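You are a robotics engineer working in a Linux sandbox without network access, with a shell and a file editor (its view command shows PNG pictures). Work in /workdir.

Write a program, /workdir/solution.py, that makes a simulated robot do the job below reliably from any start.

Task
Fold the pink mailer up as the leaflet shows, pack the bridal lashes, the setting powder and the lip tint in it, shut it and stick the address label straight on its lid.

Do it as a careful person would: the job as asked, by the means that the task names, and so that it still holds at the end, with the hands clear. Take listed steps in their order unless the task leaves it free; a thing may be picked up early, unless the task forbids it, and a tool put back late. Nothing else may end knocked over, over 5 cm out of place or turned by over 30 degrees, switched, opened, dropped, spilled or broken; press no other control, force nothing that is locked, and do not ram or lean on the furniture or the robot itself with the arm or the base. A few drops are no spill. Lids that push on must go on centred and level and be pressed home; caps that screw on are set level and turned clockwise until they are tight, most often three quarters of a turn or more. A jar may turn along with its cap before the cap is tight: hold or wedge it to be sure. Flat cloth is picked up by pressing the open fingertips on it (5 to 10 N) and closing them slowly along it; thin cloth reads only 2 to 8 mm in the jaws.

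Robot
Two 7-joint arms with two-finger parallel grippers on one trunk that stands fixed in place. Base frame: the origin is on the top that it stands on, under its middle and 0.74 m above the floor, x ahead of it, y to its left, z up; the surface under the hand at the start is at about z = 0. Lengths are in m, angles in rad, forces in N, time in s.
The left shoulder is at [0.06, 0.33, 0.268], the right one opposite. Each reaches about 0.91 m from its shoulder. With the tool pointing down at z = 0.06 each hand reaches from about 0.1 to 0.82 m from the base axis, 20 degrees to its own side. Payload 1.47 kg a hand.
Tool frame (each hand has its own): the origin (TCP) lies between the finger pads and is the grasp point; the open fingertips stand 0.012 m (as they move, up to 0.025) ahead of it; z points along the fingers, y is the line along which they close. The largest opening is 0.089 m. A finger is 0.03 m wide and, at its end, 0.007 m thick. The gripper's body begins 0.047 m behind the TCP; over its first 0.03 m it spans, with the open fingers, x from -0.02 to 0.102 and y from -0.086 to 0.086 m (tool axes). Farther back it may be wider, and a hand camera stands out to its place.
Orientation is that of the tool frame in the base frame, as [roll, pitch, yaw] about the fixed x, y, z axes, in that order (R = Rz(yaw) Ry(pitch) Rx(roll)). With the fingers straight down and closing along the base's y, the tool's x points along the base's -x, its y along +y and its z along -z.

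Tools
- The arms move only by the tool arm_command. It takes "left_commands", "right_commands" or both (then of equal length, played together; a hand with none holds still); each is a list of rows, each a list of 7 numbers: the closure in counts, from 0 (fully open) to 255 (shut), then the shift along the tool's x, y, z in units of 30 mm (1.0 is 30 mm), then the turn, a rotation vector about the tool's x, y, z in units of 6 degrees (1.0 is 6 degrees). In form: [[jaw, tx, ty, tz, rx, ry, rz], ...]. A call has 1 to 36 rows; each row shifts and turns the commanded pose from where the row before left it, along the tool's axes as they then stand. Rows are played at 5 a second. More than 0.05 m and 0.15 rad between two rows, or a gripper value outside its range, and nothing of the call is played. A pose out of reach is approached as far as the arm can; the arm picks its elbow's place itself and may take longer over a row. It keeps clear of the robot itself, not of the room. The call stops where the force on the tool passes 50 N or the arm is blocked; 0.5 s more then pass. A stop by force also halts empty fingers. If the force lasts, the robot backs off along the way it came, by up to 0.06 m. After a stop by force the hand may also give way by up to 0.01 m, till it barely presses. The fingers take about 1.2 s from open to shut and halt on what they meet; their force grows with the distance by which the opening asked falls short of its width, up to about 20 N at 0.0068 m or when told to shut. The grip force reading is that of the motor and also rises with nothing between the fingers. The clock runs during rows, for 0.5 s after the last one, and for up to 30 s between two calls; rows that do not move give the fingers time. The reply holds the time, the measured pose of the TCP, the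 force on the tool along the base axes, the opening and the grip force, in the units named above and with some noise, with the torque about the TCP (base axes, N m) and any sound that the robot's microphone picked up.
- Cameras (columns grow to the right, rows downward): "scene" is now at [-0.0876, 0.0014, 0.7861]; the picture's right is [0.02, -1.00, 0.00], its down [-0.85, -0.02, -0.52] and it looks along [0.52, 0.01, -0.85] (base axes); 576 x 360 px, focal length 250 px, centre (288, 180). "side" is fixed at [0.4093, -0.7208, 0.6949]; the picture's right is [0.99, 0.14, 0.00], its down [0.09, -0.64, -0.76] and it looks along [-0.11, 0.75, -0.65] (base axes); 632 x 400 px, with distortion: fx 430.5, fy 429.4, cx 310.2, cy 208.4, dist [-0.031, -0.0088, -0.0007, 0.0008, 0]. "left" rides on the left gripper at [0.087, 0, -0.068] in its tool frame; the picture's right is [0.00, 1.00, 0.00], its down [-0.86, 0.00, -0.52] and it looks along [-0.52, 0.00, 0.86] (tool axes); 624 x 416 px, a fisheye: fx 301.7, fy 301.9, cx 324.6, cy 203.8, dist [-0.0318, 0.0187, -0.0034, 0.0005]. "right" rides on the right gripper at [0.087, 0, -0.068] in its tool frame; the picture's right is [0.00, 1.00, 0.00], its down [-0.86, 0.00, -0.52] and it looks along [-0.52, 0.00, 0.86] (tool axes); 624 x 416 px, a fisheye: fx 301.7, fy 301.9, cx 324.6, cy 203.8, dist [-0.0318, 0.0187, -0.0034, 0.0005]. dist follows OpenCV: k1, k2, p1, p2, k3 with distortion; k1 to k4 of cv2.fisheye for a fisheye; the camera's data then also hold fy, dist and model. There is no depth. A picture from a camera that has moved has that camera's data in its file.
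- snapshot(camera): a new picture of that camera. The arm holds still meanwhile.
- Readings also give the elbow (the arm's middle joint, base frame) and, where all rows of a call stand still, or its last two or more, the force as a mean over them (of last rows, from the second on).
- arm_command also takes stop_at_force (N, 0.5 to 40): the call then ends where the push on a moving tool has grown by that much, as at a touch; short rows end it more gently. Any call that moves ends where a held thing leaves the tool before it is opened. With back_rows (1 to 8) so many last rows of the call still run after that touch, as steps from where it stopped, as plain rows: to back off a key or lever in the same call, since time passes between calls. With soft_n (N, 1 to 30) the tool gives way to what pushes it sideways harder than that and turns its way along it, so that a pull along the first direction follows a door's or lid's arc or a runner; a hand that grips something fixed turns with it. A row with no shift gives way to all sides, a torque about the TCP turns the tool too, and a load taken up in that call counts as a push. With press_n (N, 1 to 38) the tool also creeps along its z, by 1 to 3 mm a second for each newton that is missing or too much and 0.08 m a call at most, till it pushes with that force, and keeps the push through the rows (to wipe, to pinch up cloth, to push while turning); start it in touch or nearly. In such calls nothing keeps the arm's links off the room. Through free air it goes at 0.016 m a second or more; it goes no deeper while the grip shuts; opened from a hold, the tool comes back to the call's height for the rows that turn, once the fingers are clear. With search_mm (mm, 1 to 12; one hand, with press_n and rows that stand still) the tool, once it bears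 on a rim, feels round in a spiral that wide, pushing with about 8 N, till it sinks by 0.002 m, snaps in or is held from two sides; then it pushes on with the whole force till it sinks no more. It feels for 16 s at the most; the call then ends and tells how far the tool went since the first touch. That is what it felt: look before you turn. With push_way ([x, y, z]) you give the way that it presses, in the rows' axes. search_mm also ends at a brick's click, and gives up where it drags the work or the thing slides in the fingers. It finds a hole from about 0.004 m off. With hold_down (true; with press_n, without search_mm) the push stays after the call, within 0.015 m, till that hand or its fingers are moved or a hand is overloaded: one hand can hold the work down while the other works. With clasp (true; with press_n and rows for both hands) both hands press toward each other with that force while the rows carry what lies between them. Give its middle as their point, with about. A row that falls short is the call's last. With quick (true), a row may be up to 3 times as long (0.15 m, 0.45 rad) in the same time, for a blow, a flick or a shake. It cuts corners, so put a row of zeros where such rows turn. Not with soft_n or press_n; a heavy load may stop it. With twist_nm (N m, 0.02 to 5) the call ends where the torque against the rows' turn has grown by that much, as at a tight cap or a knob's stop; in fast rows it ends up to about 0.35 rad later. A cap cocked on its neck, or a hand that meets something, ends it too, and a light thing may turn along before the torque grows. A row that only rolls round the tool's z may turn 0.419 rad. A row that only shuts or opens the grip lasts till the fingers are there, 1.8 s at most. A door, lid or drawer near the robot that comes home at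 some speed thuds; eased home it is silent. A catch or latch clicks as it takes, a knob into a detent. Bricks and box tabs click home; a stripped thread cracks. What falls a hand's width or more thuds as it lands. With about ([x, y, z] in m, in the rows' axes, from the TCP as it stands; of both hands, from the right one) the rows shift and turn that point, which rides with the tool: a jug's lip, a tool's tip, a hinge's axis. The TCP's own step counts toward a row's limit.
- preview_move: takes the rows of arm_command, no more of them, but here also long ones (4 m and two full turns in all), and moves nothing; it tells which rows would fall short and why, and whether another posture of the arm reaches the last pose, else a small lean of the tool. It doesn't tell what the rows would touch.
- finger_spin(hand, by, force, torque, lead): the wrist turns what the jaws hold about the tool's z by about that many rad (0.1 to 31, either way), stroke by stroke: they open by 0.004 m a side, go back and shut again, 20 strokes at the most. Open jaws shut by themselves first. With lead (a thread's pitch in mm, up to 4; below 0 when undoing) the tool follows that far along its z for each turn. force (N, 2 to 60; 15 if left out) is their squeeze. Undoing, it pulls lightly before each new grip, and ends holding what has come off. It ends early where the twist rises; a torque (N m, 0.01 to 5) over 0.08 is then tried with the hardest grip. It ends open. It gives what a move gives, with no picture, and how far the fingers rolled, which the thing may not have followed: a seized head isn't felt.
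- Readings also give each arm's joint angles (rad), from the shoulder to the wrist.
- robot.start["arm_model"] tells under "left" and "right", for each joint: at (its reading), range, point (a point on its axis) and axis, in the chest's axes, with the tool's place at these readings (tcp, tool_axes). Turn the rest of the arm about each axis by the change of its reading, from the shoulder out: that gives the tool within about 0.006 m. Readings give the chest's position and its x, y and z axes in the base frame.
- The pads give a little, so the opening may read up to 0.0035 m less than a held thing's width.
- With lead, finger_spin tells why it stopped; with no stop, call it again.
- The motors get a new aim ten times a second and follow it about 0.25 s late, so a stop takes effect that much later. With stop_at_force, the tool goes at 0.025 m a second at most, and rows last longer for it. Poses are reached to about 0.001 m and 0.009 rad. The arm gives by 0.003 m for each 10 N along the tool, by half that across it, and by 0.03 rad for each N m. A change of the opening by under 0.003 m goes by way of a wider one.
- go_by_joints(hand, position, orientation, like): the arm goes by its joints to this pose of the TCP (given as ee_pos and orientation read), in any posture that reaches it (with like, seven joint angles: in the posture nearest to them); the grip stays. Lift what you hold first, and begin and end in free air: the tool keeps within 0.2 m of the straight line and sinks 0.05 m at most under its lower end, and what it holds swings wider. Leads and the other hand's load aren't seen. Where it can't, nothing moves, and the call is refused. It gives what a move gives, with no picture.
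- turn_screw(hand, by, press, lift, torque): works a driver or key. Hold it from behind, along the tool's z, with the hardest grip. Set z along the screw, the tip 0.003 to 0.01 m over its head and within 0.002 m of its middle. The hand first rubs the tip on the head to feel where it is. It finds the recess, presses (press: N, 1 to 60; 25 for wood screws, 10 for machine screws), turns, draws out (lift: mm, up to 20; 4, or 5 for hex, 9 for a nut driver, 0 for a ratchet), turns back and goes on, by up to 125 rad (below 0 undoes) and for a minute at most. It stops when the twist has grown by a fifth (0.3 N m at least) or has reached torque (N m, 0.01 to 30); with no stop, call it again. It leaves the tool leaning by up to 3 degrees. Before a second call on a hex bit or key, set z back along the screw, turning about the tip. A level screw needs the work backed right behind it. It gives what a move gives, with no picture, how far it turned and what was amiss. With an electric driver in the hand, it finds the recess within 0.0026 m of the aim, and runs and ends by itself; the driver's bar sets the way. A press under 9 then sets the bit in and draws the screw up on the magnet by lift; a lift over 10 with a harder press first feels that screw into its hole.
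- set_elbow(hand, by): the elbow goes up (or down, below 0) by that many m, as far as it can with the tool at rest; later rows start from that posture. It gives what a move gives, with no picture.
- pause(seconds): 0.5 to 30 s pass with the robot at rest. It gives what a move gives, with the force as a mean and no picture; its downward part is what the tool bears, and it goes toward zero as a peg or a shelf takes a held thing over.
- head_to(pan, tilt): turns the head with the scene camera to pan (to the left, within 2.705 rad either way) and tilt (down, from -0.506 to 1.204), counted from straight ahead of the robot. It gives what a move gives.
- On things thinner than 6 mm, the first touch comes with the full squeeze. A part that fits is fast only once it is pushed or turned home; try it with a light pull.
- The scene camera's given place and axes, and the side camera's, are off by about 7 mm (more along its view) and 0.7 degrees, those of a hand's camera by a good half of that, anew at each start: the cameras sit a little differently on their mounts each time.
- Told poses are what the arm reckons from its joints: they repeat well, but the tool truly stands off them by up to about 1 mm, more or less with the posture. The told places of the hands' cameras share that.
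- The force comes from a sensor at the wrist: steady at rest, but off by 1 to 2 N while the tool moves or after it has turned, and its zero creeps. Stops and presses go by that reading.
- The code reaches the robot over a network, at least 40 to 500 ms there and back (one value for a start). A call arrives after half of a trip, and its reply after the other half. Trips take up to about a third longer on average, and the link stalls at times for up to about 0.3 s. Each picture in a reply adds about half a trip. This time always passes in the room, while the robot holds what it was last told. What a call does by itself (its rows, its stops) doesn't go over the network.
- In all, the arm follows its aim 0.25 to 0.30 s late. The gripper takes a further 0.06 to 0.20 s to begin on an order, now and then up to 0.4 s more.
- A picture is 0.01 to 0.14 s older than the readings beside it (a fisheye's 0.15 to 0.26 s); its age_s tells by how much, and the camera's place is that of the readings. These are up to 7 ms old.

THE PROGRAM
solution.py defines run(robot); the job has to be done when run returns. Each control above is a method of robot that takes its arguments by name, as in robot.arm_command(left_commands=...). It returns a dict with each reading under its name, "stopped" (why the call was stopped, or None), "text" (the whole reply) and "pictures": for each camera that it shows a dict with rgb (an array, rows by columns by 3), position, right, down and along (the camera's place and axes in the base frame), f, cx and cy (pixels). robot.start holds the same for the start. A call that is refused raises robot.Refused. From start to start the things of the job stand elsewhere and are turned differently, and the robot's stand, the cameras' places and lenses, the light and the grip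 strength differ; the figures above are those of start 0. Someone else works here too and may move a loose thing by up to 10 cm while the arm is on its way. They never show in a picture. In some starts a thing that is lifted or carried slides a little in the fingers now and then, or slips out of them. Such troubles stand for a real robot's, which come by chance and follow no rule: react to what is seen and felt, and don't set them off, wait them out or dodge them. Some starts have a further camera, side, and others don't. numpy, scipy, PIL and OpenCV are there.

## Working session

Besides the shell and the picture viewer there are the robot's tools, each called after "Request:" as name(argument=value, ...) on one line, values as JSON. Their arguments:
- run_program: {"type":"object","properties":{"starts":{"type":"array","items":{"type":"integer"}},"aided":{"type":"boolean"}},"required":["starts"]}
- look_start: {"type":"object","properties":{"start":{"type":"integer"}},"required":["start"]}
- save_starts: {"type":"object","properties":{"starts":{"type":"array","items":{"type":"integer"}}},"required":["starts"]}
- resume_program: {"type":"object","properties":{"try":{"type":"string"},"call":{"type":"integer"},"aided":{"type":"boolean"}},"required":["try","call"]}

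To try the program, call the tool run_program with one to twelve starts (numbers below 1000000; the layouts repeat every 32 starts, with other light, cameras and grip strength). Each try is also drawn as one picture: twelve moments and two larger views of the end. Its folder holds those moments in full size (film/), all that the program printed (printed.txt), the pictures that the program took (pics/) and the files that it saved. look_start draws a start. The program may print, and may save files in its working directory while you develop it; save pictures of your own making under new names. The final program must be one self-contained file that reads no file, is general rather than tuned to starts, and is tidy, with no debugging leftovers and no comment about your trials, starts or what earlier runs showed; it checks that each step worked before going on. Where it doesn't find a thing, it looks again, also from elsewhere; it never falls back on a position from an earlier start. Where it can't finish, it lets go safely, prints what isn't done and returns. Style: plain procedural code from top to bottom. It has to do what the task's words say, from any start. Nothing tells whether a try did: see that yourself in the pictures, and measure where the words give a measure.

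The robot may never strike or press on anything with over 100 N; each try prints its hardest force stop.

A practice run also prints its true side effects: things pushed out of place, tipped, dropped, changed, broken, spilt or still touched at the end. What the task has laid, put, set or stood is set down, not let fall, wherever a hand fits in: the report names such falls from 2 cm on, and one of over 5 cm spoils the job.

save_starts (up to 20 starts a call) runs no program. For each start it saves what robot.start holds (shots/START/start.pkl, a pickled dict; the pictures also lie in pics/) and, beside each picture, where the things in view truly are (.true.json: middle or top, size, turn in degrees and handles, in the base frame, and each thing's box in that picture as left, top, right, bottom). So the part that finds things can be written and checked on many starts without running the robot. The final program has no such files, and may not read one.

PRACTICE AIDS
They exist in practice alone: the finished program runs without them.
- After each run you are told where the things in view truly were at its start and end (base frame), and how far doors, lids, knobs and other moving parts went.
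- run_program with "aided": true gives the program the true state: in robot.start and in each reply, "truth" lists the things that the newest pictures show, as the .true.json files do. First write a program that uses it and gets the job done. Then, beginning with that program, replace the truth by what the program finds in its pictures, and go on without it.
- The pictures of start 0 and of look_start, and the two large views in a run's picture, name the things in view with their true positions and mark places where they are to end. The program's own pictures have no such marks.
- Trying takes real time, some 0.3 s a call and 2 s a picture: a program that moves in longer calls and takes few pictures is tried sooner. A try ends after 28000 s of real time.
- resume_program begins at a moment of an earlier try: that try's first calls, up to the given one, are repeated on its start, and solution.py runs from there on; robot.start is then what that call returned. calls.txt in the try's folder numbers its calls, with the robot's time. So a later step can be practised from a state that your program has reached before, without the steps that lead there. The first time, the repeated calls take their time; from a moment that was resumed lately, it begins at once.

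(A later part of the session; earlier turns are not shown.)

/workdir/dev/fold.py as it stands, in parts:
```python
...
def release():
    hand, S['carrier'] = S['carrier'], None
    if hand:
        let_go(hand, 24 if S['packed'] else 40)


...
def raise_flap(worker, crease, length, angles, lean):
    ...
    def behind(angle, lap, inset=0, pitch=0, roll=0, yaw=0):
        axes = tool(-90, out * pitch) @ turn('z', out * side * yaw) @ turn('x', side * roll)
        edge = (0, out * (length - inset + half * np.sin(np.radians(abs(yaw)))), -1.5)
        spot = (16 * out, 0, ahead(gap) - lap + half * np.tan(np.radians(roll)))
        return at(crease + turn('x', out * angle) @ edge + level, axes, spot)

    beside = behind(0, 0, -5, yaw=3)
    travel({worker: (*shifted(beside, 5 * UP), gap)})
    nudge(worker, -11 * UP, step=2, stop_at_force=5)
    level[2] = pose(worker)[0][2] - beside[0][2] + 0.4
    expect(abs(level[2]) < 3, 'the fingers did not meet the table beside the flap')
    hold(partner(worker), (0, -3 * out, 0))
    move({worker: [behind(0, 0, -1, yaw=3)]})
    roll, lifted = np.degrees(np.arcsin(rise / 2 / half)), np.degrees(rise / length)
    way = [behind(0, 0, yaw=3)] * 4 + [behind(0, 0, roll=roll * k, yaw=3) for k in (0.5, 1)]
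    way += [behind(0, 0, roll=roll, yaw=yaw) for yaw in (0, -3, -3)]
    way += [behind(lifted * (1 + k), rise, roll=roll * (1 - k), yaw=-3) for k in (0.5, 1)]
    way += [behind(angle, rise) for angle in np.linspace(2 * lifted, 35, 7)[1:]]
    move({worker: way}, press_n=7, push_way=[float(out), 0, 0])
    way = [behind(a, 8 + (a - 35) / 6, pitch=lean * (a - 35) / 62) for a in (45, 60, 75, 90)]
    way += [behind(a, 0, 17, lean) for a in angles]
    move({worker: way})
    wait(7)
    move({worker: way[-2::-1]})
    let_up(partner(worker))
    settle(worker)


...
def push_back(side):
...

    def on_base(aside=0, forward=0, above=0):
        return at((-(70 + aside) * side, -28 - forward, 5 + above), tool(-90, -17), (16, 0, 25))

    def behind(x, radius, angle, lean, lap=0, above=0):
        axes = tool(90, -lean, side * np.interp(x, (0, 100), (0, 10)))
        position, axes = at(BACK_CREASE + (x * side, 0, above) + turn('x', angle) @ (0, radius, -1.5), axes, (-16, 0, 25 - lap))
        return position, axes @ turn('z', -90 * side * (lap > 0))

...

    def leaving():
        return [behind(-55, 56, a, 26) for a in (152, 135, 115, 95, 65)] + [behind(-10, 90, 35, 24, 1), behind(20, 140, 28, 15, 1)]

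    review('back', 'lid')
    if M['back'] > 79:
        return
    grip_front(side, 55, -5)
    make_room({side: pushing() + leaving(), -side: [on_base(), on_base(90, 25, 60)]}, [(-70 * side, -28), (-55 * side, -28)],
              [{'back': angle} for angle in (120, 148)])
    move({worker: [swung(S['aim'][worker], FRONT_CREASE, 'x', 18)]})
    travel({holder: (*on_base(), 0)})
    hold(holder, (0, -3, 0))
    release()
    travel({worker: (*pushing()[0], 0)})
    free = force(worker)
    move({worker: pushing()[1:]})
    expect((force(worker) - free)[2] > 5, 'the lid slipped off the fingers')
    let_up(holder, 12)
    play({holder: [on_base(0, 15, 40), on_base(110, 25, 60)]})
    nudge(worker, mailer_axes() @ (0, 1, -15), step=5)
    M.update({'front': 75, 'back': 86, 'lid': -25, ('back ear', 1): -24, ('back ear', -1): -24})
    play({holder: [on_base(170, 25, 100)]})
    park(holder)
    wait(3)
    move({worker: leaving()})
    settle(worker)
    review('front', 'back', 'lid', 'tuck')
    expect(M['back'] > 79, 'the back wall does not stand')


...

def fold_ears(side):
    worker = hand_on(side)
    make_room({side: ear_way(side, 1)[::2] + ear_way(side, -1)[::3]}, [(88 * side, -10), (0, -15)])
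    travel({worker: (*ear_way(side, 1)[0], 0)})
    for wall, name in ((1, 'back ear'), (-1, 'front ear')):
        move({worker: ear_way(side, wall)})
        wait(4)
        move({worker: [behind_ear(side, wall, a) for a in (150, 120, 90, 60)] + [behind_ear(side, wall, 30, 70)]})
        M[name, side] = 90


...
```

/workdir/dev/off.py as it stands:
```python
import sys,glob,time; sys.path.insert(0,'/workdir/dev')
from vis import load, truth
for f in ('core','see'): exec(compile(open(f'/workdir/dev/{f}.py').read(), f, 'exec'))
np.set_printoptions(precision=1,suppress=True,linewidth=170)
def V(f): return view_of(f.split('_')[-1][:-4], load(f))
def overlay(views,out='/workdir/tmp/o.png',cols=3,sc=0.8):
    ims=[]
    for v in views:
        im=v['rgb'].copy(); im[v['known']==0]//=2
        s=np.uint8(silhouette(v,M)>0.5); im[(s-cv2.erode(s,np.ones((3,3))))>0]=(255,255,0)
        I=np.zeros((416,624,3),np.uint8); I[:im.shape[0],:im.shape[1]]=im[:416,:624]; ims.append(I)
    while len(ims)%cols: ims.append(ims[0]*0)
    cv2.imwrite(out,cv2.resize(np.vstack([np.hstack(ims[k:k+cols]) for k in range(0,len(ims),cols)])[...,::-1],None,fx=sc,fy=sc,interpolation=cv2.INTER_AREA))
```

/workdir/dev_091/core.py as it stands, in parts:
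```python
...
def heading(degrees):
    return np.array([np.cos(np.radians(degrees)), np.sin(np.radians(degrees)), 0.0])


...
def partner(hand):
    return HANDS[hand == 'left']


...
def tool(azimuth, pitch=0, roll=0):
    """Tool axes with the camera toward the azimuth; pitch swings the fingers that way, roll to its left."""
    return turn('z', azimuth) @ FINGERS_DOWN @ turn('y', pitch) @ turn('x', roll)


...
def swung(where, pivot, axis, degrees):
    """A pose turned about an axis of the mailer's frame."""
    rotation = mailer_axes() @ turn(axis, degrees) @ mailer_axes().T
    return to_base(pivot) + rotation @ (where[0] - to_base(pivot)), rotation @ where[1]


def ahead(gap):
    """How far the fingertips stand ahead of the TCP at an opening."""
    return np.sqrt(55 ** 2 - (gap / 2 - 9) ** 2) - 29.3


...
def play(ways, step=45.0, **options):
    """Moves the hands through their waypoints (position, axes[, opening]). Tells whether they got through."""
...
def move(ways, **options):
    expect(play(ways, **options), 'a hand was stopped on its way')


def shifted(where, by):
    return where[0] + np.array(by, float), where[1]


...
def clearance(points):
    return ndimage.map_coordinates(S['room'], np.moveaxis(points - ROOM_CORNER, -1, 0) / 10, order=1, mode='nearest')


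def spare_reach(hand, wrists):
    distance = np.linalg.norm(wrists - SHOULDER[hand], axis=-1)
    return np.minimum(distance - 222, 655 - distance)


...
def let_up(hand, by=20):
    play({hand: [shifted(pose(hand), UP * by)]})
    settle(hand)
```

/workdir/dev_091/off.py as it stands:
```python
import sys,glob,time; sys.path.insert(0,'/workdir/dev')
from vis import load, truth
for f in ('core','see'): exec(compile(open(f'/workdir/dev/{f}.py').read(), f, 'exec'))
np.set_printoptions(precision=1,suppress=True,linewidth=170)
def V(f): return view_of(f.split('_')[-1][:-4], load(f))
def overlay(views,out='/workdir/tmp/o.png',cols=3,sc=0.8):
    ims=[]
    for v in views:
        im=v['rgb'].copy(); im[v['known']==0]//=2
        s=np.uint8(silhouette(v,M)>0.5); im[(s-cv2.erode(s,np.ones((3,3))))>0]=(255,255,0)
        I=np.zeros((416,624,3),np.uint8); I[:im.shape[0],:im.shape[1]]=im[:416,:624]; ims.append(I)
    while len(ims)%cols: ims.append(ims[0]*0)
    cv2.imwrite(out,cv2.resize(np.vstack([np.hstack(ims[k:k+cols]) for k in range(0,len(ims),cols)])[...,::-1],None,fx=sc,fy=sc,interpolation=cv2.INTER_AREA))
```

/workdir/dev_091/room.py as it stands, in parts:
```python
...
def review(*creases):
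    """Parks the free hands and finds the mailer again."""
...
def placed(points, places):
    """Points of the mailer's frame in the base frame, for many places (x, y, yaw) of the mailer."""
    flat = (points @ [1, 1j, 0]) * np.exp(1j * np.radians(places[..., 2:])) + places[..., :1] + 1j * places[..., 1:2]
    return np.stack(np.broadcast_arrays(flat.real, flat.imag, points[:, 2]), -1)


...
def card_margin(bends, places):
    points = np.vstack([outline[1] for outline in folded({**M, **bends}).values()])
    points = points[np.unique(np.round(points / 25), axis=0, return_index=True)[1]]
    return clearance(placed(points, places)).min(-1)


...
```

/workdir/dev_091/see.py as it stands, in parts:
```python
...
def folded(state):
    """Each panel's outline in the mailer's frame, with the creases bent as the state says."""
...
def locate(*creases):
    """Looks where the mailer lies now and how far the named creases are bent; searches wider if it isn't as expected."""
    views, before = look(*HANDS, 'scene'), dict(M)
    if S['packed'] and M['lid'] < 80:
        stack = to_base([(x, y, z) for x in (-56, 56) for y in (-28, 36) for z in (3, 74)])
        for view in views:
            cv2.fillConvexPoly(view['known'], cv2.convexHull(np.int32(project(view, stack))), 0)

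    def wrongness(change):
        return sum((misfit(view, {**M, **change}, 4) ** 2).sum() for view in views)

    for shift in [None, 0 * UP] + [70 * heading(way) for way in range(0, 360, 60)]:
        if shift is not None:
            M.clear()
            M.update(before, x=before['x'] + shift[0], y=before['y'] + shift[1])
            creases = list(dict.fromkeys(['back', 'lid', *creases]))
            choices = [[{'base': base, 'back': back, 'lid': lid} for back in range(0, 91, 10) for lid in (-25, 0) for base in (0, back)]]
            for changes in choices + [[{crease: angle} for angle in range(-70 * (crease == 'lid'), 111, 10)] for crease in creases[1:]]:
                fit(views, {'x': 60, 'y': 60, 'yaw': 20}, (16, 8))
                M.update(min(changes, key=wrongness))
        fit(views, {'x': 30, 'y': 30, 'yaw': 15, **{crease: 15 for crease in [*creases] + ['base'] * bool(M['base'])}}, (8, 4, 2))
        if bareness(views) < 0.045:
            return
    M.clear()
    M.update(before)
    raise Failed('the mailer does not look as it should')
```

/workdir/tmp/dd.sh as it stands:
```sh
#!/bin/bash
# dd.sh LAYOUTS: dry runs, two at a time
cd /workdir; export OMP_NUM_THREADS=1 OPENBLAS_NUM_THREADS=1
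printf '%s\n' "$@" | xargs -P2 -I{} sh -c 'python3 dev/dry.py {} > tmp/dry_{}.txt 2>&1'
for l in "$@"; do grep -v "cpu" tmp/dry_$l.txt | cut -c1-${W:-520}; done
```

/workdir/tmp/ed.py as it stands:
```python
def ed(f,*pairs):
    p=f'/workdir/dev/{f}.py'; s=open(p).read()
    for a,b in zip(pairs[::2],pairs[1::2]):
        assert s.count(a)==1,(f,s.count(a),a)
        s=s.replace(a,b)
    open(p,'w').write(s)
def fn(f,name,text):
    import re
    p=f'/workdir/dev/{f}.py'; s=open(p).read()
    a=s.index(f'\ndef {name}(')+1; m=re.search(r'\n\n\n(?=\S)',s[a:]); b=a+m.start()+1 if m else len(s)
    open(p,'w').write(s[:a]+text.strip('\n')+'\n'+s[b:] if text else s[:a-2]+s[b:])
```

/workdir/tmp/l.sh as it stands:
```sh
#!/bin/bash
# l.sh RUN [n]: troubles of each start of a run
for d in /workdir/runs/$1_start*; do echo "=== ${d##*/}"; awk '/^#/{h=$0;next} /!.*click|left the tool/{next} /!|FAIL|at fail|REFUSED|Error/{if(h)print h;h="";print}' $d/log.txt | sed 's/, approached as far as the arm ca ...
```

```bash
cd /workdir && cat > tmp/e.py <<'E'
exec(open('tmp/ed.py').read())
ed('fold','''    way = [behind(0, 0, yaw=3)] * 4 + [behind(0, 0, roll=roll * k, yaw=3) for k in (0.5, 1)]
    way += [behind(0, 0, roll=roll, yaw=yaw) for yaw in (0, -3, -3)]
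    way += [behind(lifted * (1 + k), rise, roll=roll * (1 - k), yaw=-3) for k in (0.5, 1)]
    way += [behind(angle, rise) for angle in np.linspace(2 * lifted, 35, 7)[1:]]
    move({worker: way}, press_n=7, push_way=[float(out), 0, 0])
    way = [behind(a, 8 + (a - 35) / 6, pitch=lean * (a - 35) / 62) for a in (45, 60, 75, 90)]
''','''    way = [behind(0, 0, yaw=3)] * 9
    for count, finger in ((1, 1), (2, -1)):
        way += [behind(count * lifted, count * rise, roll=finger * roll, yaw=finger * yaw) for yaw in (3, 0, -3, -3)]
    way += [behind(angle, 2 * rise) for angle in np.linspace(3 * lifted, 35, 5)]
    move({worker: way}, press_n=7, push_way=[float(out), 0, 0])
    way = [behind(a, 2 * rise, pitch=lean * (a - 35) / 62) for a in (45, 60, 75, 90)]
''',"ahead(gap) - lap + half * np.tan(np.radians(roll)))","ahead(gap) - lap + half * np.tan(np.radians(abs(roll))))",
'''    def on_base(aside=0, forward=0, above=0):
        return at((-(70 + aside) * side, -28 - forward, 5 + above), tool(-90, -17), (16, 0, 25))
''','''    def on_base():
        return at((-70 * side, -28, 5), tool(-90, -17), (16, 0, 25))
''',"-side: [on_base(), on_base(90, 25, 60)]}","-side: [on_base(), shifted(on_base(), 40 * UP)]}",
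'''    move({worker: [swung(S['aim'][worker], FRONT_CREASE, 'x', 18)]})
''','''    if M['back'] < 40:
        # The lid still outweighs the base, so the front wall stays in the grip till the base is held.
        move({worker: [swung(S['aim'][worker], FRONT_CREASE, 'x', 18)]})
    else:
        release()
        review('front', 'back')
''','''    let_up(holder, 12)
    play({holder: [on_base(0, 15, 40), on_base(110, 25, 60)]})
''','''    let_up(holder, 215)
''','''    play({holder: [on_base(170, 25, 100)]})
''','',
'''    fold_ears(side)
''','''    if M['front ear', side] < 45:
        fold_ears(side)
''')
ed('core','''    return np.minimum(distance - 222, 655 - distance)
''','''    apart = np.linalg.norm((wrists - SHOULDER[partner(hand)])[..., :2], axis=-1)
    return np.minimum.reduce([distance - 222, 655 - distance, apart - 240])
''')
ed('room','''    points = points[np.unique(np.round(points / 25), axis=0, return_index=True)[1]]
    return clearance(placed(points, places)).min(-1)
''','''    return clearance(placed(points, places)).min(-1) - 5
''')
ed('see','''    for shift in [None, 0 * UP] + [70 * heading(way) for way in range(0, 360, 60)]:
        if shift is not None:
            M.clear()
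            M.update(before, x=before['x'] + shift[0], y=before['y'] + shift[1])
            creases = list(dict.fromkeys(['back', 'lid', *creases]))
            choices = [[{'base': base, 'back': back, 'lid': lid} for back in range(0, 91, 10) for lid in (-25, 0) for base in (0, back)]]
            for changes in choices + [[{crease: angle} for angle in range(-70 * (crease == 'lid'), 111, 10)] for crease in creases[1:]]:
                fit(views, {'x': 60, 'y': 60, 'yaw': 20}, (16, 8))
                M.update(min(changes, key=wrongness))
        fit(''','''    def try_out(changes):
        fit(views, {'x': 60, 'y': 60, 'yaw': 20}, (16, 8))
        best = min(changes, key=wrongness)
        if wrongness(best) < 0.8 * wrongness({}):
            M.update(best)

    for shift in [None, 0 * UP] + [70 * heading(way) for way in range(0, 360, 60)]:
        if shift is not None:
            M.clear()
            M.update(before, x=before['x'] + shift[0], y=before['y'] + shift[1])
            creases = list(dict.fromkeys(['back', 'lid', *creases]))
            try_out([{'base': base, 'back': back, 'lid': lid} for back in range(0, 91, 10) for lid in (-25, 0) for base in (0, back)])
        for crease in creases:
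            try_out([{crease: angle} for angle in range(-70 * (crease == 'lid'), 111, 10)])
        fit(''')
E
python3 tmp/e.py; cat tmp/sv.py | head -30; ls tmp/*.py; W=420 tmp/dd.sh 6 9 19 24
```

```text
# offline check of the survey's finds on the pictures of runs
exec(open('/workdir/dev/off.py').read()); sys.path.insert(0,'tmp'); from p import pics
import pickle; TR=pickle.load(open('tmp/TR.pkl','rb'))
for run in sys.argv[1:]:
    S['table'].clear(); M.clear(); vs=[V(f) for t,f in pics(run)[:9]]; T=TR[int(run.split('start')[1])%32]; out=[]
    for n in (LABEL,LASHES,TINT,POWDER):
        c=1000*np.array(T[n]['centre']); r=find(vs,n,TOP[n]); out+=[n[:4],r and int(np.linalg.norm((r[0]-c)[:2])),'%.1f'%sum(s[0] for v in vs for s in sightings(v,n,TOP[n]) if np.linalg.norm((s[1]-c)[:2])<15)]
    print(run,*out,'%.2f'%find_blank(vs[4]))
tmp/b.py
tmp/c.py
tmp/col.py
tmp/d.py
tmp/e.py
tmp/ed.py
tmp/grid.py
tmp/i.py
tmp/j.py
tmp/j2.py
tmp/lay.py
tmp/m.py
tmp/map.py
tmp/mont.py
tmp/ov.py
tmp/p.py
tmp/r.py
tmp/sv.py
tmp/t.py
tmp/v.py
tmp/x.py
tmp/x1.py
tmp/z.py
6 edge inf t639 lift_l[203,75,-56:8] lift_l[253,65,-81:14] push_b[233,75,-61:3]{l18room4 l21tw6 l21j78} fold_e[303,-105,-91:2]{l5j73 l0room3 l4j73} right_[203,-5,-56:13] roll_s[303,75,-101:11] fold_e[273,35,-71:6] roll_s[7] fold_w[11] fold_w[263,35,-81:13] bend_t[303,-75,-76:11] close_[293,-75,-96:12] presen[273,25,39:11] 
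     l.raise_70:j4=181 r.roll_s280:j7=260 r.roll_s284:j7=261 l.roll_s286:j7=198 l.roll_s289:j7=213 l.roll_s284:jump=73 r.roll_s286:j7=220 r.roll_s289:j7=232 r.let_go16:j7=217 r.press_296:j7=203 r.press_297:j7=203 r.press_298:j7=201 r.park10:j7=201 l.let_go16:jump=58
19 edge inf t659 lift_l[201,84,-50:-1]{r0room-1 l1room-1 card-1} lift_l[261,84,-75:5] push_b[231,74,-70:-7]{r0room-8 l18room-8 l20room-5} fold_e[311,-116,-85:0]{l5j70 l4j71 l0room4} right_[271,-66,-45:12] roll_s[331,-126,-80:13] fold_e[351,-136,-80:14] roll_s[331,-136,-90:12] fold_w[291,-96,-80:12] fold_w[13] bend_t[13] close_[301,-96,-90:12] presen[331,-96,15:11] 
     l.raise_70:j4=182 r.roll_s289:j7=197 r.bend_t134:jump=77
24 edge 395 t484 lever_[375,37,93:14] push_b[365,87,103:10] fold_e[365,127,88:13] right_[365,117,88:11] roll_s[14] fold_e[335,27,68:14] roll_s[14] fold_w[355,17,108:13] fold_w[355,17,68:13] bend_t[14] close_[335,17,88:13] presen[325,27,98:12] 
     r.fold_w108:j4=181
```

```bash
cd /workdir && cat tmp/dry_9.txt | tail -5 | cut -c1-300; tail -1 tmp/dry_6.txt; free -m; cat tmp/map.py
```

```text
    cpu 54
               total        used        free      shared  buff/cache   available
Mem:            3984         399        3512          13         294        3584
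Swap:              0           0           0
# map.py RUN:x,y,yaw[:x,y,yaw] ...
exec(open('/workdir/dev/off.py').read())
import pickle,zlib; TR=pickle.load(open('tmp/TR.pkl','rb')); ims=[]
for a in sys.argv[1:]:
    run,*places=a.split(':'); st=pickle.load(open(f'runs/{run}/log.pkl','rb'))[1]; s,m=pickle.loads(zlib.decompress(st[1][2])); T=TR[int(run.split('start')[1])%32]
    h=(s['room']<0).sum(2); k=0.5
    im=cv2.cvtColor(cv2.resize(np.uint8(255-np.clip(h*22,0,200)),None,fx=10*k,fy=10*k,interpolation=0),cv2.COLOR_GRAY2BGR)
    P=lambda p:np.int32((np.array(p)[:,:2]-ROOM_CORNER[:2]+5)[:,::-1]*k)
    for n,t in T.items():
        if 'mailer' not in n and 'size' in t:
            c=1000*np.array(t['centre']); sx,sy=500*np.array(t['size'][:2]); cv2.polylines(im,[P(c+np.array([(sx,sy,0),(-sx,sy,0),(-sx,-sy,0),(sx,-sy,0)])@turn('z',t['yaw']).T)],True,(0,160,0))
    for j,p in enumerate([(m['x'],m['y'],m['yaw'])]+[eval(p) for p in places]):
        M['x'],M['y'],M['yaw']=p
        for o in folded({}).values(): cv2.polylines(im,[P(to_base(o[0]))],True,[(0,0,255),(255,0,0),(255,0,255)][j%3])
    if np.isfinite(s['edge']): cv2.polylines(im,[P([(s['edge'],-800),(s['edge'],800)])],False,(0,128,255))
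    im=im[int(300*k):int(1200*k),int(170*k):int(1440*k)][::-1,::-1].copy(); cv2.putText(im,run,(4,14),0,0.5,(0,0,255),1); ims.append(im)
while len(ims)%2: ims.append(ims[0]*0)
cv2.imwrite('tmp/o.png',np.vstack([np.hstack(ims[i:i+2]) for i in range(0,len(ims),2)]))
```

```bash
cd /workdir && cat > tmp/e.py <<'E'
exec(open('tmp/ed.py').read())
fn('room','card_margin','''
def card_margin(bends, places):
    return np.min([clearance(placed(outline[1], places)).min(-1) for outline in folded({**M, **bends}).values()], axis=0) - 5
''')
E
python3 tmp/e.py; python3 dev/mk.py
```

```text
(no output)
```

Request:
run_program(starts=[6,9,19,24,23,16], aided=true)

```text
start 6: the program ran to its end; ended at 680 s after 320 calls; force stops 3, the hardest at 64 N; side effects: none; picture: runs/094_start6/film.png
truly, at the start (base frame, m): pink mailer middle [0.113, 0.135, 0.002], turned -86.0 degrees; bridal lashes middle [0.197, 0.425, 0.013], turned -85.0 degrees; pink mailer inside top [0.117, 0.135, 0.003], turned -86.0 degrees; setting powder middle [0.352, 0.439, 0.013], turned -85.0 degrees; lip tint middle [0.274, 0.432, 0.014], turned -85.0 degrees; address label middle [0.073, -0.189, 0.076], turned -85.0 degrees; leaflet middle [0.557, 0.137, 0.133], turned -89.0 degrees; pink mailer tuck flap middle [0.364, 0.151, 0.002], turned to -0.0 degrees (shut 90.0, open 0.0); folded pyjama top middle [0.325, 0.722, 0.031], turned -90.0 degrees; pink mailer right lid wing middle [0.29, 0.039, 0.002], turned to 0.0 degrees (shut 90.0, open 0.0); folded pyjama top middle [0.322, 0.716, 0.01], turned -91.0 degrees; pink mailer lid middle [0.283, 0.146, 0.002], turned to -0.0 degrees (shut 90.0, open 0.0); pink mailer right back ear middle [0.205, 0.028, 0.002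], turned to 0.0 degrees (shut 90.0, open 0.0); shorts middle [0.608, -0.231, 0.028], its own corners (two of the hem, then the upper outer ends) [[0.533, -0.239, 0.001], [0.623, -0.138, 0.002], [0.573, -0.181, 0.023], [0.707, -0.192, 0.001]], the middle of its top edge [0.669, -0.177, 0.017], 20% lying open; pink mailer back wall middle [0.199, 0.14, 0.002], turned to -0.0 degrees (shut 90.0, open 0.0); pink mailer left lid wing middle [0.275, 0.253, 0.002], turned to 0.0 degrees (shut 90.0, open 0.0)
truly, at the end (base frame, m): pink mailer middle [0.288, 0.081, 0.002], turned -98.0 degrees; bridal lashes middle [0.197, 0.425, 0.013], turned -85.0 degrees; pink mailer inside top [0.292, 0.08, 0.003], turned -98.0 degrees; setting powder middle [0.352, 0.439, 0.013], turned -85.0 degrees; lip tint middle [0.274, 0.432, 0.014], turned -85.0 degrees; address label middle [0.073, -0.189, 0.076], turned -85.0 degrees; pink mailer right lid wing middle [0.379, -0.04, 0.103], turned to -0.3 degrees (shut 90.0, open 0.0); pink mailer left inner wall middle [0.306, 0.209, 0.084], turned to 53.5 degrees (shut 90.0, open 0.0); pink mailer left wall top middle [0.308, 0.225, 0.052], turned to 24.1 degrees (shut 90.0, open 0.0); pink mailer left lid wing middle [0.408, 0.173, 0.103], turned to 0.9 degrees (shut 90.0, open 0.0); pink mailer right back ear middle [0.335, -0.039, 0.033], turned to -4.7 degrees (shut 90.0, open 0.0); pink mailer right inner wall middle [0.261, -0.12, 0.004], turned to 1.2 degrees (shut 90.0, open 0.0); pink mailer right wall top middle [0.266, -0.083, 0.002], turned to 1.1 degrees (shut 90.0, open 0.0); label feeder middle [0.133, -0.183, 0.038], turned -85.0 degrees; pink mailer left outer wall middle [0.304, 0.199, 0.025], turned to 43.0 degrees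 (shut 90.0, open 0.0); order tray middle [0.276, 0.432, 0.006], turned -85.0 degrees
truly, parts that move: pink mailer tuck flap turns from 90 (shut) to 0 (open) degrees: -0 at the start, -26.6 to 107.8 on the way, 6 at the end; pink mailer right lid wing turns from 90 (shut) to 0 (open) degrees: 0 at the start, -0.4 to 1 on the way, -0.3 at the end; pink mailer lid turns from 90 (shut) to 0 (open) degrees: -0 at the start, -59.5 to 8 on the way, -26.9 at the end; pink mailer right back ear turns from 90 (shut) to 0 (open) degrees: 0 at the start, -17.2 to 1.1 on the way, -4.7 at the end; pink mailer back wall turns from 90 (shut) to 0 (open) degrees: -0 at the start, -0.1 to 144 on the way, 72.8 at the end; pink mailer left lid wing turns from 90 (shut) to 0 (open) degrees: 0 at the start, 0 to 1.1 on the way, 0.9 at the end; pink mailer left back ear turns from 90 (shut) to 0 (open) degrees: 0 at the start, -4.8 to 158.3 on the way, 83.1 at the end; pink mailer left inner wall turns from 90 (shut) to 0 (open) degrees: -0 at the start, -0 to 120.8 on the way, 53.5 at the end
Trying to crease the back wall: a hand was stopped on its way.
Trying to raise the front wall: a hand was stopped on its way.
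Trying to lock one side: the side wall did not click home.
Trying to lock one side: a hand was stopped on its way.
Trying to lock one side: the side wall did not click home.
Not done: lock one side, lock the other side, pack the setting powder, pack the bridal lashes, pack the lip tint, fold one wing, fold the other wing, bend the tuck flap, shut the lid, make room for the label, take the label, lay the label on, press the label down.

start 9: the program ran to its end; ended at 212 s after 104 calls; force stops 0; side effects: none; picture: runs/094_start9/film.png
truly, at the start (base frame, m): pink mailer middle [0.108, -0.166, 0.002], turned -79.0 degrees; bridal lashes middle [0.029, 0.188, 0.013], turned -90.0 degrees; pink mailer inside top [0.112, -0.165, 0.003], turned -79.0 degrees; setting powder middle [0.185, 0.188, 0.013], turned -90.0 degrees; lip tint middle [0.107, 0.188, 0.014], turned -90.0 degrees; address label middle [0.022, -0.465, 0.076], turned -110.0 degrees; leaflet middle [0.572, -0.113, 0.133], turned -100.0 degrees; pink mailer tuck flap middle [0.355, -0.118, 0.002], turned to -0.0 degrees (shut 90.0, open 0.0); pink mailer lid middle [0.276, -0.134, 0.002], turned to -0.0 degrees (shut 90.0, open 0.0); pink mailer left lid wing middle [0.255, -0.028, 0.002], turned to 0.0 degrees (shut 90.0, open 0.0); pink mailer right lid wing middle [0.296, -0.239, 0.002], turned to 0.0 degrees (shut 90.0, open 0.0); shorts middle [0.608, -0.531, 0.028], its own corners (two of the hem, then the upper outer ends) [[0.533, -0.538, 0.001], [0.624, -0.438, 0.002], [0.573, -0.481, 0.023], [0.708, -0.492, 0.001]], the middle of its top edge [0.669, -0.477, 0.017], 20% lying open; folded shorts middle [0.34, -0.748, 0.024], turned 0.0 degrees; pyjama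 top middle [0.629, 0.206, 0.035], its own corners (two of the hem, then the upper outer ends) [[0.653, 0.147, 0.001], [0.606, 0.197, 0.001], [0.639, 0.312, 0.001], [0.668, 0.231, 0.001]], the middle of its top edge [0.65, 0.222, 0.077], 17% lying open; folded shorts middle [0.34, -0.755, 0.008], turned 0.0 degrees; pink mailer back wall middle [0.193, -0.15, 0.002], turned to -0.0 degrees (shut 90.0, open 0.0)
truly, at the end (base frame, m): pink mailer middle [0.17, -0.145, 0.002], turned -89.0 degrees; bridal lashes middle [0.029, 0.188, 0.013], turned -90.0 degrees; pink mailer inside top [0.174, -0.145, 0.003], turned -89.0 degrees; setting powder middle [0.185, 0.188, 0.013], turned -90.0 degrees; lip tint middle [0.107, 0.188, 0.014], turned -90.0 degrees; address label middle [0.022, -0.465, 0.076], turned -110.0 degrees; pink mailer right inner wall middle [0.173, -0.348, 0.002], turned to 0.0 degrees (shut 90.0, open 0.0); pink mailer left inner wall middle [0.168, 0.057, 0.002], turned to -0.0 degrees (shut 90.0, open 0.0); pink mailer right wall top middle [0.172, -0.311, 0.002], turned to 0.0 degrees (shut 90.0, open 0.0); pink mailer right back ear middle [0.256, -0.257, 0.002], turned to 0.1 degrees (shut 90.0, open 0.0); pink mailer left wall top middle [0.168, 0.02, 0.002], turned to 0.0 degrees (shut 90.0, open 0.0); pink mailer left back ear middle [0.253, -0.032, 0.002], turned to 1.3 degrees (shut 90.0, open 0.0); pink mailer right outer wall middle [0.172, -0.273, 0.002], turned to 0.0 degrees (shut 90.0, open 0.0); pink mailer right lid wing middle [0.341, -0.25, 0.002], turned to 0.1 degrees (shut 90.0, open 0.0); pink mailer left lid wing middle [0.339, -0.036, 0.002], turned to 0.8 degrees (shut 90.0, open 0.0); label feeder middle [0.08, -0.485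, 0.038], turned -110.0 degrees
truly, parts that move: pink mailer tuck flap turns from 90 (shut) to 0 (open) degrees: -0 at the start, -0 to 113.1 on the way, 65.5 at the end; pink mailer lid turns from 90 (shut) to 0 (open) degrees: -0 at the start, -0 to 8.1 on the way, 0.6 at the end; pink mailer left lid wing turns from 90 (shut) to 0 (open) degrees: 0 at the start, 0 to 0.8 on the way, 0.8 at the end; pink mailer right lid wing turns from 90 (shut) to 0 (open) degrees: 0 at the start, 0 to 0.1 on the way, 0.1 at the end; pink mailer back wall turns from 90 (shut) to 0 (open) degrees: -0 at the start, -0.2 to -0 on the way, -0 at the end; pink mailer right back ear turns from 90 (shut) to 0 (open) degrees: 0 at the start, 0 to 0.1 on the way, 0.1 at the end; pink mailer right inner wall turns from 90 (shut) to 0 (open) degrees: -0 at the start, -0 to -0 on the way, 0 at the end; pink mailer right wall top turns from 90 (shut) to 0 (open) degrees: -0 at the start, -0 to -0 on the way, 0 at the end
Trying to crease the back wall: the tuck flap does not stand.
Trying to crease the back wall: an arm could not get to its place.
Trying to crease the back wall: an arm could not get to its place.
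Not done: crease the back wall, raise the front wall, raise the back wall, lock one side, lock the other side, pack the setting powder, pack the bridal lashes, pack the lip tint, fold one wing, fold the other wing, bend the tuck flap, shut the lid, make room for the label, take the label, lay the label on, press the label down.

start 19: the program ran to its end; ended at 410 s after 171 calls; force stops 0; side effects: none; picture: runs/094_start19/film.png
truly, at the start (base frame, m): pink mailer middle [0.111, 0.164, 0.002], turned -65.0 degrees; bridal lashes middle [0.013, 0.537, 0.013], turned -88.0 degrees; pink mailer inside top [0.115, 0.166, 0.003], turned -65.0 degrees; setting powder middle [0.169, 0.544, 0.013], turned -88.0 degrees; lip tint middle [0.091, 0.541, 0.014], turned -88.0 degrees; address label middle [0.039, -0.121, 0.076], turned -87.0 degrees; leaflet middle [0.537, 0.228, 0.133], turned -88.0 degrees; order tray middle [0.093, 0.541, 0.006], turned -88.0 degrees; pink mailer right lid wing middle [0.31, 0.14, 0.002], turned to 0.0 degrees (shut 90.0, open 0.0); pink mailer right back ear middle [0.236, 0.099, 0.002], turned to 0.0 degrees (shut 90.0, open 0.0); folded pyjama top middle [0.324, 0.772, 0.031], turned -90.0 degrees; folded pyjama top middle [0.321, 0.766, 0.01], turned -91.0 degrees; pink mailer right inner wall middle [0.198, -0.019, 0.002], turned to -0.0 degrees (shut 90.0, open 0.0); pink mailer right wall top middle [0.182, 0.014, 0.002], turned to -0.0 degrees (shut 90.0, open 0.0); pink mailer lid middle [0.265, 0.237, 0.002], turned to -0.0 degrees (shut 90.0, open 0.0); pink mailer tuck flap middle [0.338, 0.272, 0.002], turned to -0.0 degrees (shut 90.0, open 0.0)
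truly, at the end (base frame, m): pink mailer middle [0.276, 0.09, 0.002], turned -77.0 degrees; bridal lashes middle [0.013, 0.537, 0.013], turned -88.0 degrees; pink mailer inside top [0.28, 0.091, 0.003], turned -77.0 degrees; setting powder middle [0.169, 0.544, 0.013], turned -88.0 degrees; lip tint middle [0.091, 0.541, 0.014], turned -88.0 degrees; address label middle [0.039, -0.121, 0.076], turned -87.0 degrees; pink mailer left lid wing middle [0.381, 0.225, 0.087], turned to 0.1 degrees (shut 90.0, open 0.0); pink mailer left inner wall middle [0.229, 0.288, 0.002], turned to -0.0 degrees (shut 90.0, open 0.0); pink mailer left back ear middle [0.322, 0.217, 0.025], turned to 0.1 degrees (shut 90.0, open 0.0); pink mailer right inner wall middle [0.322, -0.107, 0.002], turned to -0.0 degrees (shut 90.0, open 0.0); pink mailer left wall top middle [0.238, 0.252, 0.002], turned to 0.0 degrees (shut 90.0, open 0.0); pink mailer right wall top middle [0.314, -0.071, 0.002], turned to -0.0 degrees (shut 90.0, open 0.0); label feeder middle [0.1, -0.118, 0.038], turned -87.0 degrees; pink mailer left outer wall middle [0.246, 0.215, 0.002], turned to 0.1 degrees (shut 90.0, open 0.0); pink mailer right outer wall middle [0.305, -0.034, 0.002], turned to 0.0 degrees (shut 90.0, open 0.0); pink mailer right front ear middle [0.219, -0.039, 0.002], turned to 0.2 degrees (shut 90.0, open 0.0)
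truly, parts that move: pink mailer right lid wing turns from 90 (shut) to 0 (open) degrees: 0 at the start, 0 to 0.7 on the way, 0.6 at the end; pink mailer right back ear turns from 90 (shut) to 0 (open) degrees: 0 at the start, 0 to 1.4 on the way, 1.1 at the end; pink mailer right inner wall turns from 90 (shut) to 0 (open) degrees: -0 at the start, -0 to -0 on the way, -0 at the end; pink mailer right wall top turns from 90 (shut) to 0 (open) degrees: -0 at the start, -0 to -0 on the way, -0 at the end; pink mailer lid turns from 90 (shut) to 0 (open) degrees: -0 at the start, -0 to 9.3 on the way, 0.4 at the end; pink mailer tuck flap turns from 90 (shut) to 0 (open) degrees: -0 at the start, -26.3 to 114.2 on the way, 6 at the end; pink mailer left lid wing turns from 90 (shut) to 0 (open) degrees: 0 at the start, 0 to 0.1 on the way, 0.1 at the end; pink mailer left back ear turns from 90 (shut) to 0 (open) degrees: 0 at the start, 0 to 0.1 on the way, 0.1 at the end
Trying to raise the front wall: a hand was stopped on its way.
Trying to raise the front wall: a hand was stopped on its way.
Trying to raise the front wall: the front wall does not stand.
Not done: raise the front wall, raise the back wall, lock one side, lock the other side, pack the setting powder, pack the bridal lashes, pack the lip tint, fold one wing, fold the other wing, bend the tuck flap, shut the lid, make room for the label, take the label, lay the label on, press the label down.

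start 24: the program ran to its end; ended at 727 s after 364 calls; force stops 0; side effects: none; picture: runs/094_start24/film.png
truly, at the start (base frame, m): pink mailer middle [0.185, 0.027, 0.002], turned 93.0 degrees; bridal lashes middle [0.269, -0.284, 0.013], turned -178.0 degrees; pink mailer inside top [0.181, 0.027, 0.003], turned 93.0 degrees; setting powder middle [0.274, -0.44, 0.013], turned -178.0 degrees; lip tint middle [0.272, -0.362, 0.014], turned -178.0 degrees; address label middle [0.288, 0.402, 0.076], turned 83.0 degrees; order tray middle [0.272, -0.364, 0.006], turned -178.0 degrees; pink mailer front wall middle [0.271, 0.032, 0.002], turned to 0.0 degrees (shut 90.0, open 0.0); pink mailer left front ear middle [0.276, -0.081, 0.002], turned to -0.0 degrees (shut 90.0, open 0.0); pink mailer left inner wall middle [0.196, -0.176, 0.002], turned to -0.0 degrees (shut 90.0, open 0.0); pink mailer right front ear middle [0.263, 0.144, 0.002], turned to -0.0 degrees (shut 90.0, open 0.0); pink mailer left wall top middle [0.194, -0.139, 0.002], turned to -0.0 degrees (shut 90.0, open 0.0); pink mailer left outer wall middle [0.192, -0.101, 0.002], turned to -0.0 degrees (shut 90.0, open 0.0)
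truly, at the end (base frame, m): pink mailer middle [0.3, -0.009, 0.002], turned 95.0 degrees; bridal lashes middle [0.294, -0.011, 0.029], turned -84.0 degrees; pink mailer inside top [0.296, -0.009, 0.003], turned 95.0 degrees; setting powder middle [0.29, -0.01, 0.012], turned -85.0 degrees; lip tint middle [0.295, -0.011, 0.047], turned -84.0 degrees; address label middle [0.295, -0.002, 0.07], turned 96.0 degrees; pink mailer right wall top middle [0.291, 0.081, 0.071], turned to 78.8 degrees (shut 90.0, open 0.0); pink mailer left wall top middle [0.308, -0.098, 0.071], turned to 77.9 degrees (shut 90.0, open 0.0); pink mailer right outer wall middle [0.291, 0.085, 0.036], turned to 89.7 degrees (shut 90.0, open 0.0); pink mailer left outer wall middle [0.308, -0.102, 0.036], turned to 89.7 degrees (shut 90.0, open 0.0); pink mailer right inner wall middle [0.292, 0.077, 0.038], turned to 100.5 degrees (shut 90.0, open 0.0); pink mailer right front ear middle [0.321, 0.084, 0.035], turned to 90.0 degrees (shut 90.0, open 0.0); pink mailer right lid wing middle [0.291, 0.068, 0.044], turned to 102.3 degrees (shut 90.0, open 0.0); pink mailer left inner wall middle [0.307, -0.095, 0.038], turned to 101.3 degrees (shut 90.0, open 0.0); pink mailer left back ear middle [0.28, -0.101, 0.034], turned to 90.0 degrees (shut 90.0, open 0.0); pink mailer left lid wing middle [0.304, -0.085, 0.044], turned to 102.9 degrees (shut 90.0, open 0.0)
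truly, parts that move: pink mailer front wall turns from 90 (shut) to 0 (open) degrees: 0 at the start, 0 to 136.8 on the way, 89.4 at the end; pink mailer left front ear turns from 90 (shut) to 0 (open) degrees: -0 at the start, -4.1 to 160.2 on the way, 89.9 at the end; pink mailer left inner wall turns from 90 (shut) to 0 (open) degrees: -0 at the start, -0 to 109.5 on the way, 101.3 at the end; pink mailer right front ear turns from 90 (shut) to 0 (open) degrees: -0 at the start, -4.1 to 164.5 on the way, 90 at the end; pink mailer left wall top turns from 90 (shut) to 0 (open) degrees: -0 at the start, -0 to 79.9 on the way, 77.9 at the end; pink mailer left outer wall turns from 90 (shut) to 0 (open) degrees: -0 at the start, -0 to 90.3 on the way, 89.7 at the end; pink mailer right inner wall turns from 90 (shut) to 0 (open) degrees: -0 at the start, -0 to 104.6 on the way, 100.5 at the end; pink mailer right wall top turns from 90 (shut) to 0 (open) degrees: -0 at the start, -0.1 to 80.4 on the way, 78.8 at the end
The mailer is folded, packed, shut and labelled.

start 23: the program ran to its end; ended at 446 s after 203 calls; force stops 0; side effects: none; picture: runs/094_start23/film.png
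truly, at the start (base frame, m): pink mailer middle [0.122, -0.159, 0.002], turned -108.0 degrees; bridal lashes middle [0.025, 0.19, 0.013], turned -90.0 degrees; pink mailer inside top [0.126, -0.16, 0.003], turned -108.0 degrees; setting powder middle [0.181, 0.19, 0.013], turned -90.0 degrees; lip tint middle [0.103, 0.19, 0.014], turned -90.0 degrees; address label middle [0.057, -0.494, 0.076], turned -82.0 degrees; leaflet middle [0.528, -0.112, 0.133], turned -81.0 degrees; pink mailer left lid wing middle [0.316, -0.109, 0.002], turned to 0.0 degrees (shut 90.0, open 0.0); pink mailer left back ear middle [0.237, -0.078, 0.002], turned to 0.0 degrees (shut 90.0, open 0.0); pink mailer tuck flap middle [0.361, -0.236, 0.002], turned to -0.0 degrees (shut 90.0, open 0.0); pink mailer lid middle [0.284, -0.211, 0.002], turned to -0.0 degrees (shut 90.0, open 0.0); label feeder middle [0.117, -0.486, 0.038], turned -82.0 degrees; pink mailer left inner wall middle [0.184, 0.034, 0.002], turned to -0.0 degrees (shut 90.0, open 0.0); pink mailer left wall top middle [0.173, -0.001, 0.002], turned to -0.0 degrees (shut 90.0, open 0.0); pink mailer left outer wall middle [0.161, -0.037, 0.002], turned to -0.0 degrees (shut 90.0, open 0.0); pink mailer back wall middle [0.204, -0.185, 0.002], turned to -0.0 degrees (shut 90.0, open 0.0)
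truly, at the end (base frame, m): pink mailer middle [0.253, -0.084, 0.002], turned -100.0 degrees; bridal lashes middle [0.025, 0.19, 0.013], turned -90.0 degrees; pink mailer inside top [0.257, -0.085, 0.003], turned -100.0 degrees; setting powder middle [0.181, 0.19, 0.013], turned -90.0 degrees; lip tint middle [0.103, 0.19, 0.014], turned -90.0 degrees; address label middle [0.057, -0.494, 0.076], turned -82.0 degrees; pink mailer right lid wing middle [0.366, -0.212, 0.087], turned to 0.1 degrees (shut 90.0, open 0.0); pink mailer left inner wall middle [0.287, 0.116, 0.002], turned to -0.0 degrees (shut 90.0, open 0.0); pink mailer right inner wall middle [0.219, -0.284, 0.002], turned to -0.0 degrees (shut 90.0, open 0.0); pink mailer right back ear middle [0.307, -0.208, 0.025], turned to 0.1 degrees (shut 90.0, open 0.0); pink mailer left wall top middle [0.281, 0.08, 0.002], turned to -0.0 degrees (shut 90.0, open 0.0); pink mailer right wall top middle [0.225, -0.247, 0.002], turned to -0.0 degrees (shut 90.0, open 0.0); pink mailer left lid wing middle [0.402, 0.0, 0.087], turned to 0.6 degrees (shut 90.0, open 0.0); pink mailer left outer wall middle [0.274, 0.042, 0.002], turned to 0.0 degrees (shut 90.0, open 0.0); pink mailer right outer wall middle [0.231, -0.21, 0.002], turned to 0.2 degrees (shut 90.0, open 0.0); pink mailer left back ear middle [0.345, 0.015, 0.026], turned to 1.1 degrees (shut 90.0, open 0.0)
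truly, parts that move: pink mailer left lid wing turns from 90 (shut) to 0 (open) degrees: 0 at the start, 0 to 0.7 on the way, 0.6 at the end; pink mailer left back ear turns from 90 (shut) to 0 (open) degrees: 0 at the start, 0 to 1.2 on the way, 1.1 at the end; pink mailer tuck flap turns from 90 (shut) to 0 (open) degrees: -0 at the start, -26.1 to 112.4 on the way, 6 at the end; pink mailer lid turns from 90 (shut) to 0 (open) degrees: -0 at the start, -0 to 8.2 on the way, 0.6 at the end; pink mailer left inner wall turns from 90 (shut) to 0 (open) degrees: -0 at the start, -0 to -0 on the way, -0 at the end; pink mailer left wall top turns from 90 (shut) to 0 (open) degrees: -0 at the start, -0 to -0 on the way, -0 at the end; pink mailer left outer wall turns from 90 (shut) to 0 (open) degrees: -0 at the start, -0 to 0.8 on the way, 0 at the end; pink mailer back wall turns from 90 (shut) to 0 (open) degrees: -0 at the start, -0.2 to 95.8 on the way, 46 at the end
Trying to crease the back wall: a hand was stopped on its way.
Trying to raise the front wall: the front wall does not stand.
Trying to raise the front wall: the front wall does not stand.
Trying to raise the front wall: the front wall does not stand.
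Not done: raise the front wall, raise the back wall, lock one side, lock the other side, pack the setting powder, pack the bridal lashes, pack the lip tint, fold one wing, fold the other wing, bend the tuck flap, shut the lid, make room for the label, take the label, lay the label on, press the label down.

start 16: the program ran to its end; ended at 496 s after 193 calls; force stops 0; side effects: none; picture: runs/094_start16/film.png
truly, at the start (base frame, m): pink mailer middle [0.13, 0.165, 0.002], turned -60.0 degrees; bridal lashes middle [0.025, 0.49, 0.013], turned -90.0 degrees; pink mailer inside top [0.133, 0.167, 0.003], turned -60.0 degrees; setting powder middle [0.181, 0.49, 0.013], turned -90.0 degrees; lip tint middle [0.103, 0.49, 0.014], turned -90.0 degrees; address label middle [0.091, -0.215, 0.076], turned -69.0 degrees; shorts middle [0.608, -0.231, 0.028], its own corners (two of the hem, then the upper outer ends) [[0.533, -0.239, 0.001], [0.623, -0.138, 0.002], [0.573, -0.181, 0.023], [0.707, -0.192, 0.001]], the middle of its top edge [0.669, -0.177, 0.017], 20% lying open; folded shorts middle [0.34, -0.448, 0.024], turned 0.0 degrees; folded shorts middle [0.34, -0.455, 0.008], turned 0.0 degrees; folded pyjama top middle [0.325, 0.722, 0.031], turned -90.0 degrees; folded pyjama top middle [0.322, 0.716, 0.01], turned -91.0 degrees; order tray middle [0.105, 0.49, 0.006], turned -90.0 degrees
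truly, at the end (base frame, m): pink mailer middle [0.27, 0.073, 0.002], turned -86.0 degrees; bridal lashes middle [0.025, 0.49, 0.013], turned -90.0 degrees; pink mailer inside top [0.274, 0.073, 0.003], turned -86.0 degrees; setting powder middle [0.181, 0.49, 0.013], turned -90.0 degrees; lip tint middle [0.103, 0.49, 0.014], turned -90.0 degrees; address label middle [0.091, -0.215, 0.076], turned -69.0 degrees; label feeder middle [0.148, -0.192, 0.038], turned -69.0 degrees; pink mailer left lid wing middle [0.395, 0.189, 0.087], turned to 0.1 degrees (shut 90.0, open 0.0); pink mailer right inner wall middle [0.283, -0.13, 0.002], turned to -0.0 degrees (shut 90.0, open 0.0); pink mailer left inner wall middle [0.256, 0.275, 0.002], turned to -0.0 degrees (shut 90.0, open 0.0); pink mailer right lid wing middle [0.409, -0.026, 0.087], turned to 0.6 degrees (shut 90.0, open 0.0); pink mailer right wall top middle [0.281, -0.093, 0.002], turned to -0.0 degrees (shut 90.0, open 0.0); pink mailer left wall top middle [0.259, 0.238, 0.002], turned to -0.0 degrees (shut 90.0, open 0.0); pink mailer left back ear middle [0.336, 0.19, 0.025], turned to 0.0 degrees (shut 90.0, open 0.0); pink mailer right back ear middle [0.351, -0.035, 0.026], turned to 0.9 degrees (shut 90.0, open 0.0); pink mailer right outer wall middle [0.278, -0.055, 0.002], turned to 0.0 degrees (shut 90.0, open 0.0)
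truly, parts that move: pink mailer tuck flap turns from 90 (shut) to 0 (open) degrees: -0 at the start, -26 to 113.4 on the way, 6 at the end; pink mailer left lid wing turns from 90 (shut) to 0 (open) degrees: 0 at the start, 0 to 0.1 on the way, 0.1 at the end; pink mailer lid turns from 90 (shut) to 0 (open) degrees: -0 at the start, -0 to 7.4 on the way, 0.4 at the end; pink mailer left back ear turns from 90 (shut) to 0 (open) degrees: 0 at the start, 0 to 0.1 on the way, 0 at the end; pink mailer back wall turns from 90 (shut) to 0 (open) degrees: -0 at the start, -0.1 to 96.1 on the way, 46.2 at the end; pink mailer right lid wing turns from 90 (shut) to 0 (open) degrees: 0 at the start, 0 to 0.7 on the way, 0.6 at the end; pink mailer left inner wall turns from 90 (shut) to 0 (open) degrees: -0 at the start, -0 to -0 on the way, -0 at the end; pink mailer right inner wall turns from 90 (shut) to 0 (open) degrees: -0 at the start, -0 to -0 on the way, -0 at the end
Trying to crease the back wall: a hand was stopped on its way.
Trying to raise the front wall: a hand was stopped on its way.
Trying to raise the front wall: a hand was stopped on its way.
Trying to raise the front wall: a hand was stopped on its way.
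Not done: raise the front wall, raise the back wall, lock one side, lock the other side, pack the setting powder, pack the bridal lashes, pack the lip tint, fold one wing, fold the other wing, bend the tuck flap, shut the lid, make room for the label, take the label, lay the label on, press the label down.
```

```bash
cd /workdir; tmp/l.sh 094 7
```

```text
=== 094_start16
# crease the back wall t32.1
   ! t83 left hand out of reach (row 17: joint 7 at its end (1 is at the shoulder); short by 0.0 m and 0.017 rad) raise_flap:791 raise_tuck:814
  FAIL a hand was stopped on its way raise_flap:791 raise_tuck:814
  at fail t83 L(-25,296,5)F(-1,7,-1)o43.9 R(59,141,5)F(2,-5,28)o0.0 tf=9/-0 d=1.6,-1.7,1.0
# raise the front wall t274.8
   ! t321 left hand out of reach (row 17: joint 4 at its end (1 is at the shoulder); short by 0.001 m and 0.052 rad) raise_flap:791 raise_front:804
  FAIL a hand was stopped on its way raise_flap:791 raise_front:804
=== 094_start19
# raise the front wall t182.1
   ! t227 left hand out of reach (row 19: the arm would meet the robot's body; short by 0.001 m and 0.035 rad) raise_flap:791 raise_front:804
  FAIL a hand was stopped on its way raise_flap:791 raise_front:804
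  at fail t227 L(-44,-134,3)F(-2,-2,2)o44.5 R(54,21,2)F(2,2,28)o0.0 fw=6/0 bw=47/46 d=-1.3,0.8,-1.0
   ! t298 left hand out of reach (row 18: the arm would meet the robot's body; short by 0.001 m and 0.035 rad) | stopped in row 18 (left hand): the arm was blocked (arm raise_flap:791 raise_front:804
  FAIL a hand was stopped on its way raise_flap:791 raise_front:804
  at fail t298 L(-44,-135,2)F(0,0,0)o44.5 R(56,20,2)F(0,0,4)o0.0 bw=47/46 d=-1.7,1.1,-1.3
=== 094_start23
# crease the back wall t24.3
   ! t65 right hand out of reach (row 17: joint 7 at its end (1 is at the shoulder); short by 0.001 m and 0.035 rad) raise_flap:791 raise_tuck:814
  FAIL a hand was stopped on its way raise_flap:791 raise_tuck:814
  at fail t65 L(-60,140,5)F(-2,-4,28)o0.0 R(26,296,5)F(1,7,-1)o43.1 tf=7/1 d=-1.7,-1.9,-1.2
# raise the front wall t226.6
  FAIL the front wall does not stand raise_front:807 
  at fail t299 L(-249,-41,235)F(0,0,0)o88.8 R(237,79,234)F(0,0,0)o88.5 tf=6/4 d=0,-1.1,0.0
=== 094_start24
The mailer is folded, packed, shut and labelled.
=== 094_start6
# crease the back wall t23.6
   ! t64 left hand out of reach (row 17: joint 7 at its end (1 is at the shoulder); short by 0.0 m and 0.017 rad) raise_flap:791 raise_tuck:814
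  FAIL a hand was stopped on its way raise_flap:791 raise_tuck:814
  at fail t64 L(-26,296,6)F(-1,7,-1)o43.7 R(60,141,5)F(3,-5,29)o0.0 tf=9/2 d=1.9,-2.6,1.1
# raise the front wall t219.8
   ! t258 left hand out of reach (row 19: the arm would meet the robot's body; short by 0.001 m and 0.017 rad) raise_flap:791 raise_front:804
  FAIL a hand was stopped on its way raise_flap:791 raise_front:804
=== 094_start9
# crease the back wall t23.6
  FAIL the tuck flap does not stand raise_tuck:817 lift_lid:835
  at fail t97 L(-215,200,236)F(0,0,1)o88.8 R(279,127,234)F(0,-1,-1)o88.3  d=1.3,-1,-0.2
   ! t177 left hand out of reach (row 14: the arm would meet the other arm; short by 0.008 m and 0.105 rad) travel:272 lift_lid:842
  FAIL an arm could not get to its place travel:274 lift_lid:842
  at fail t177 L(-172,52,147)F(0,0,1)o0.0 R(18,227,31)F(0,-1,0)o2.8 tf=76/76 d=-0.9,-0.9,0.0
   ! t178 left hand out of reach (row 1: the arm would meet the other arm; short by 0.008 m and 0.105 rad) withdraw:1310 
```

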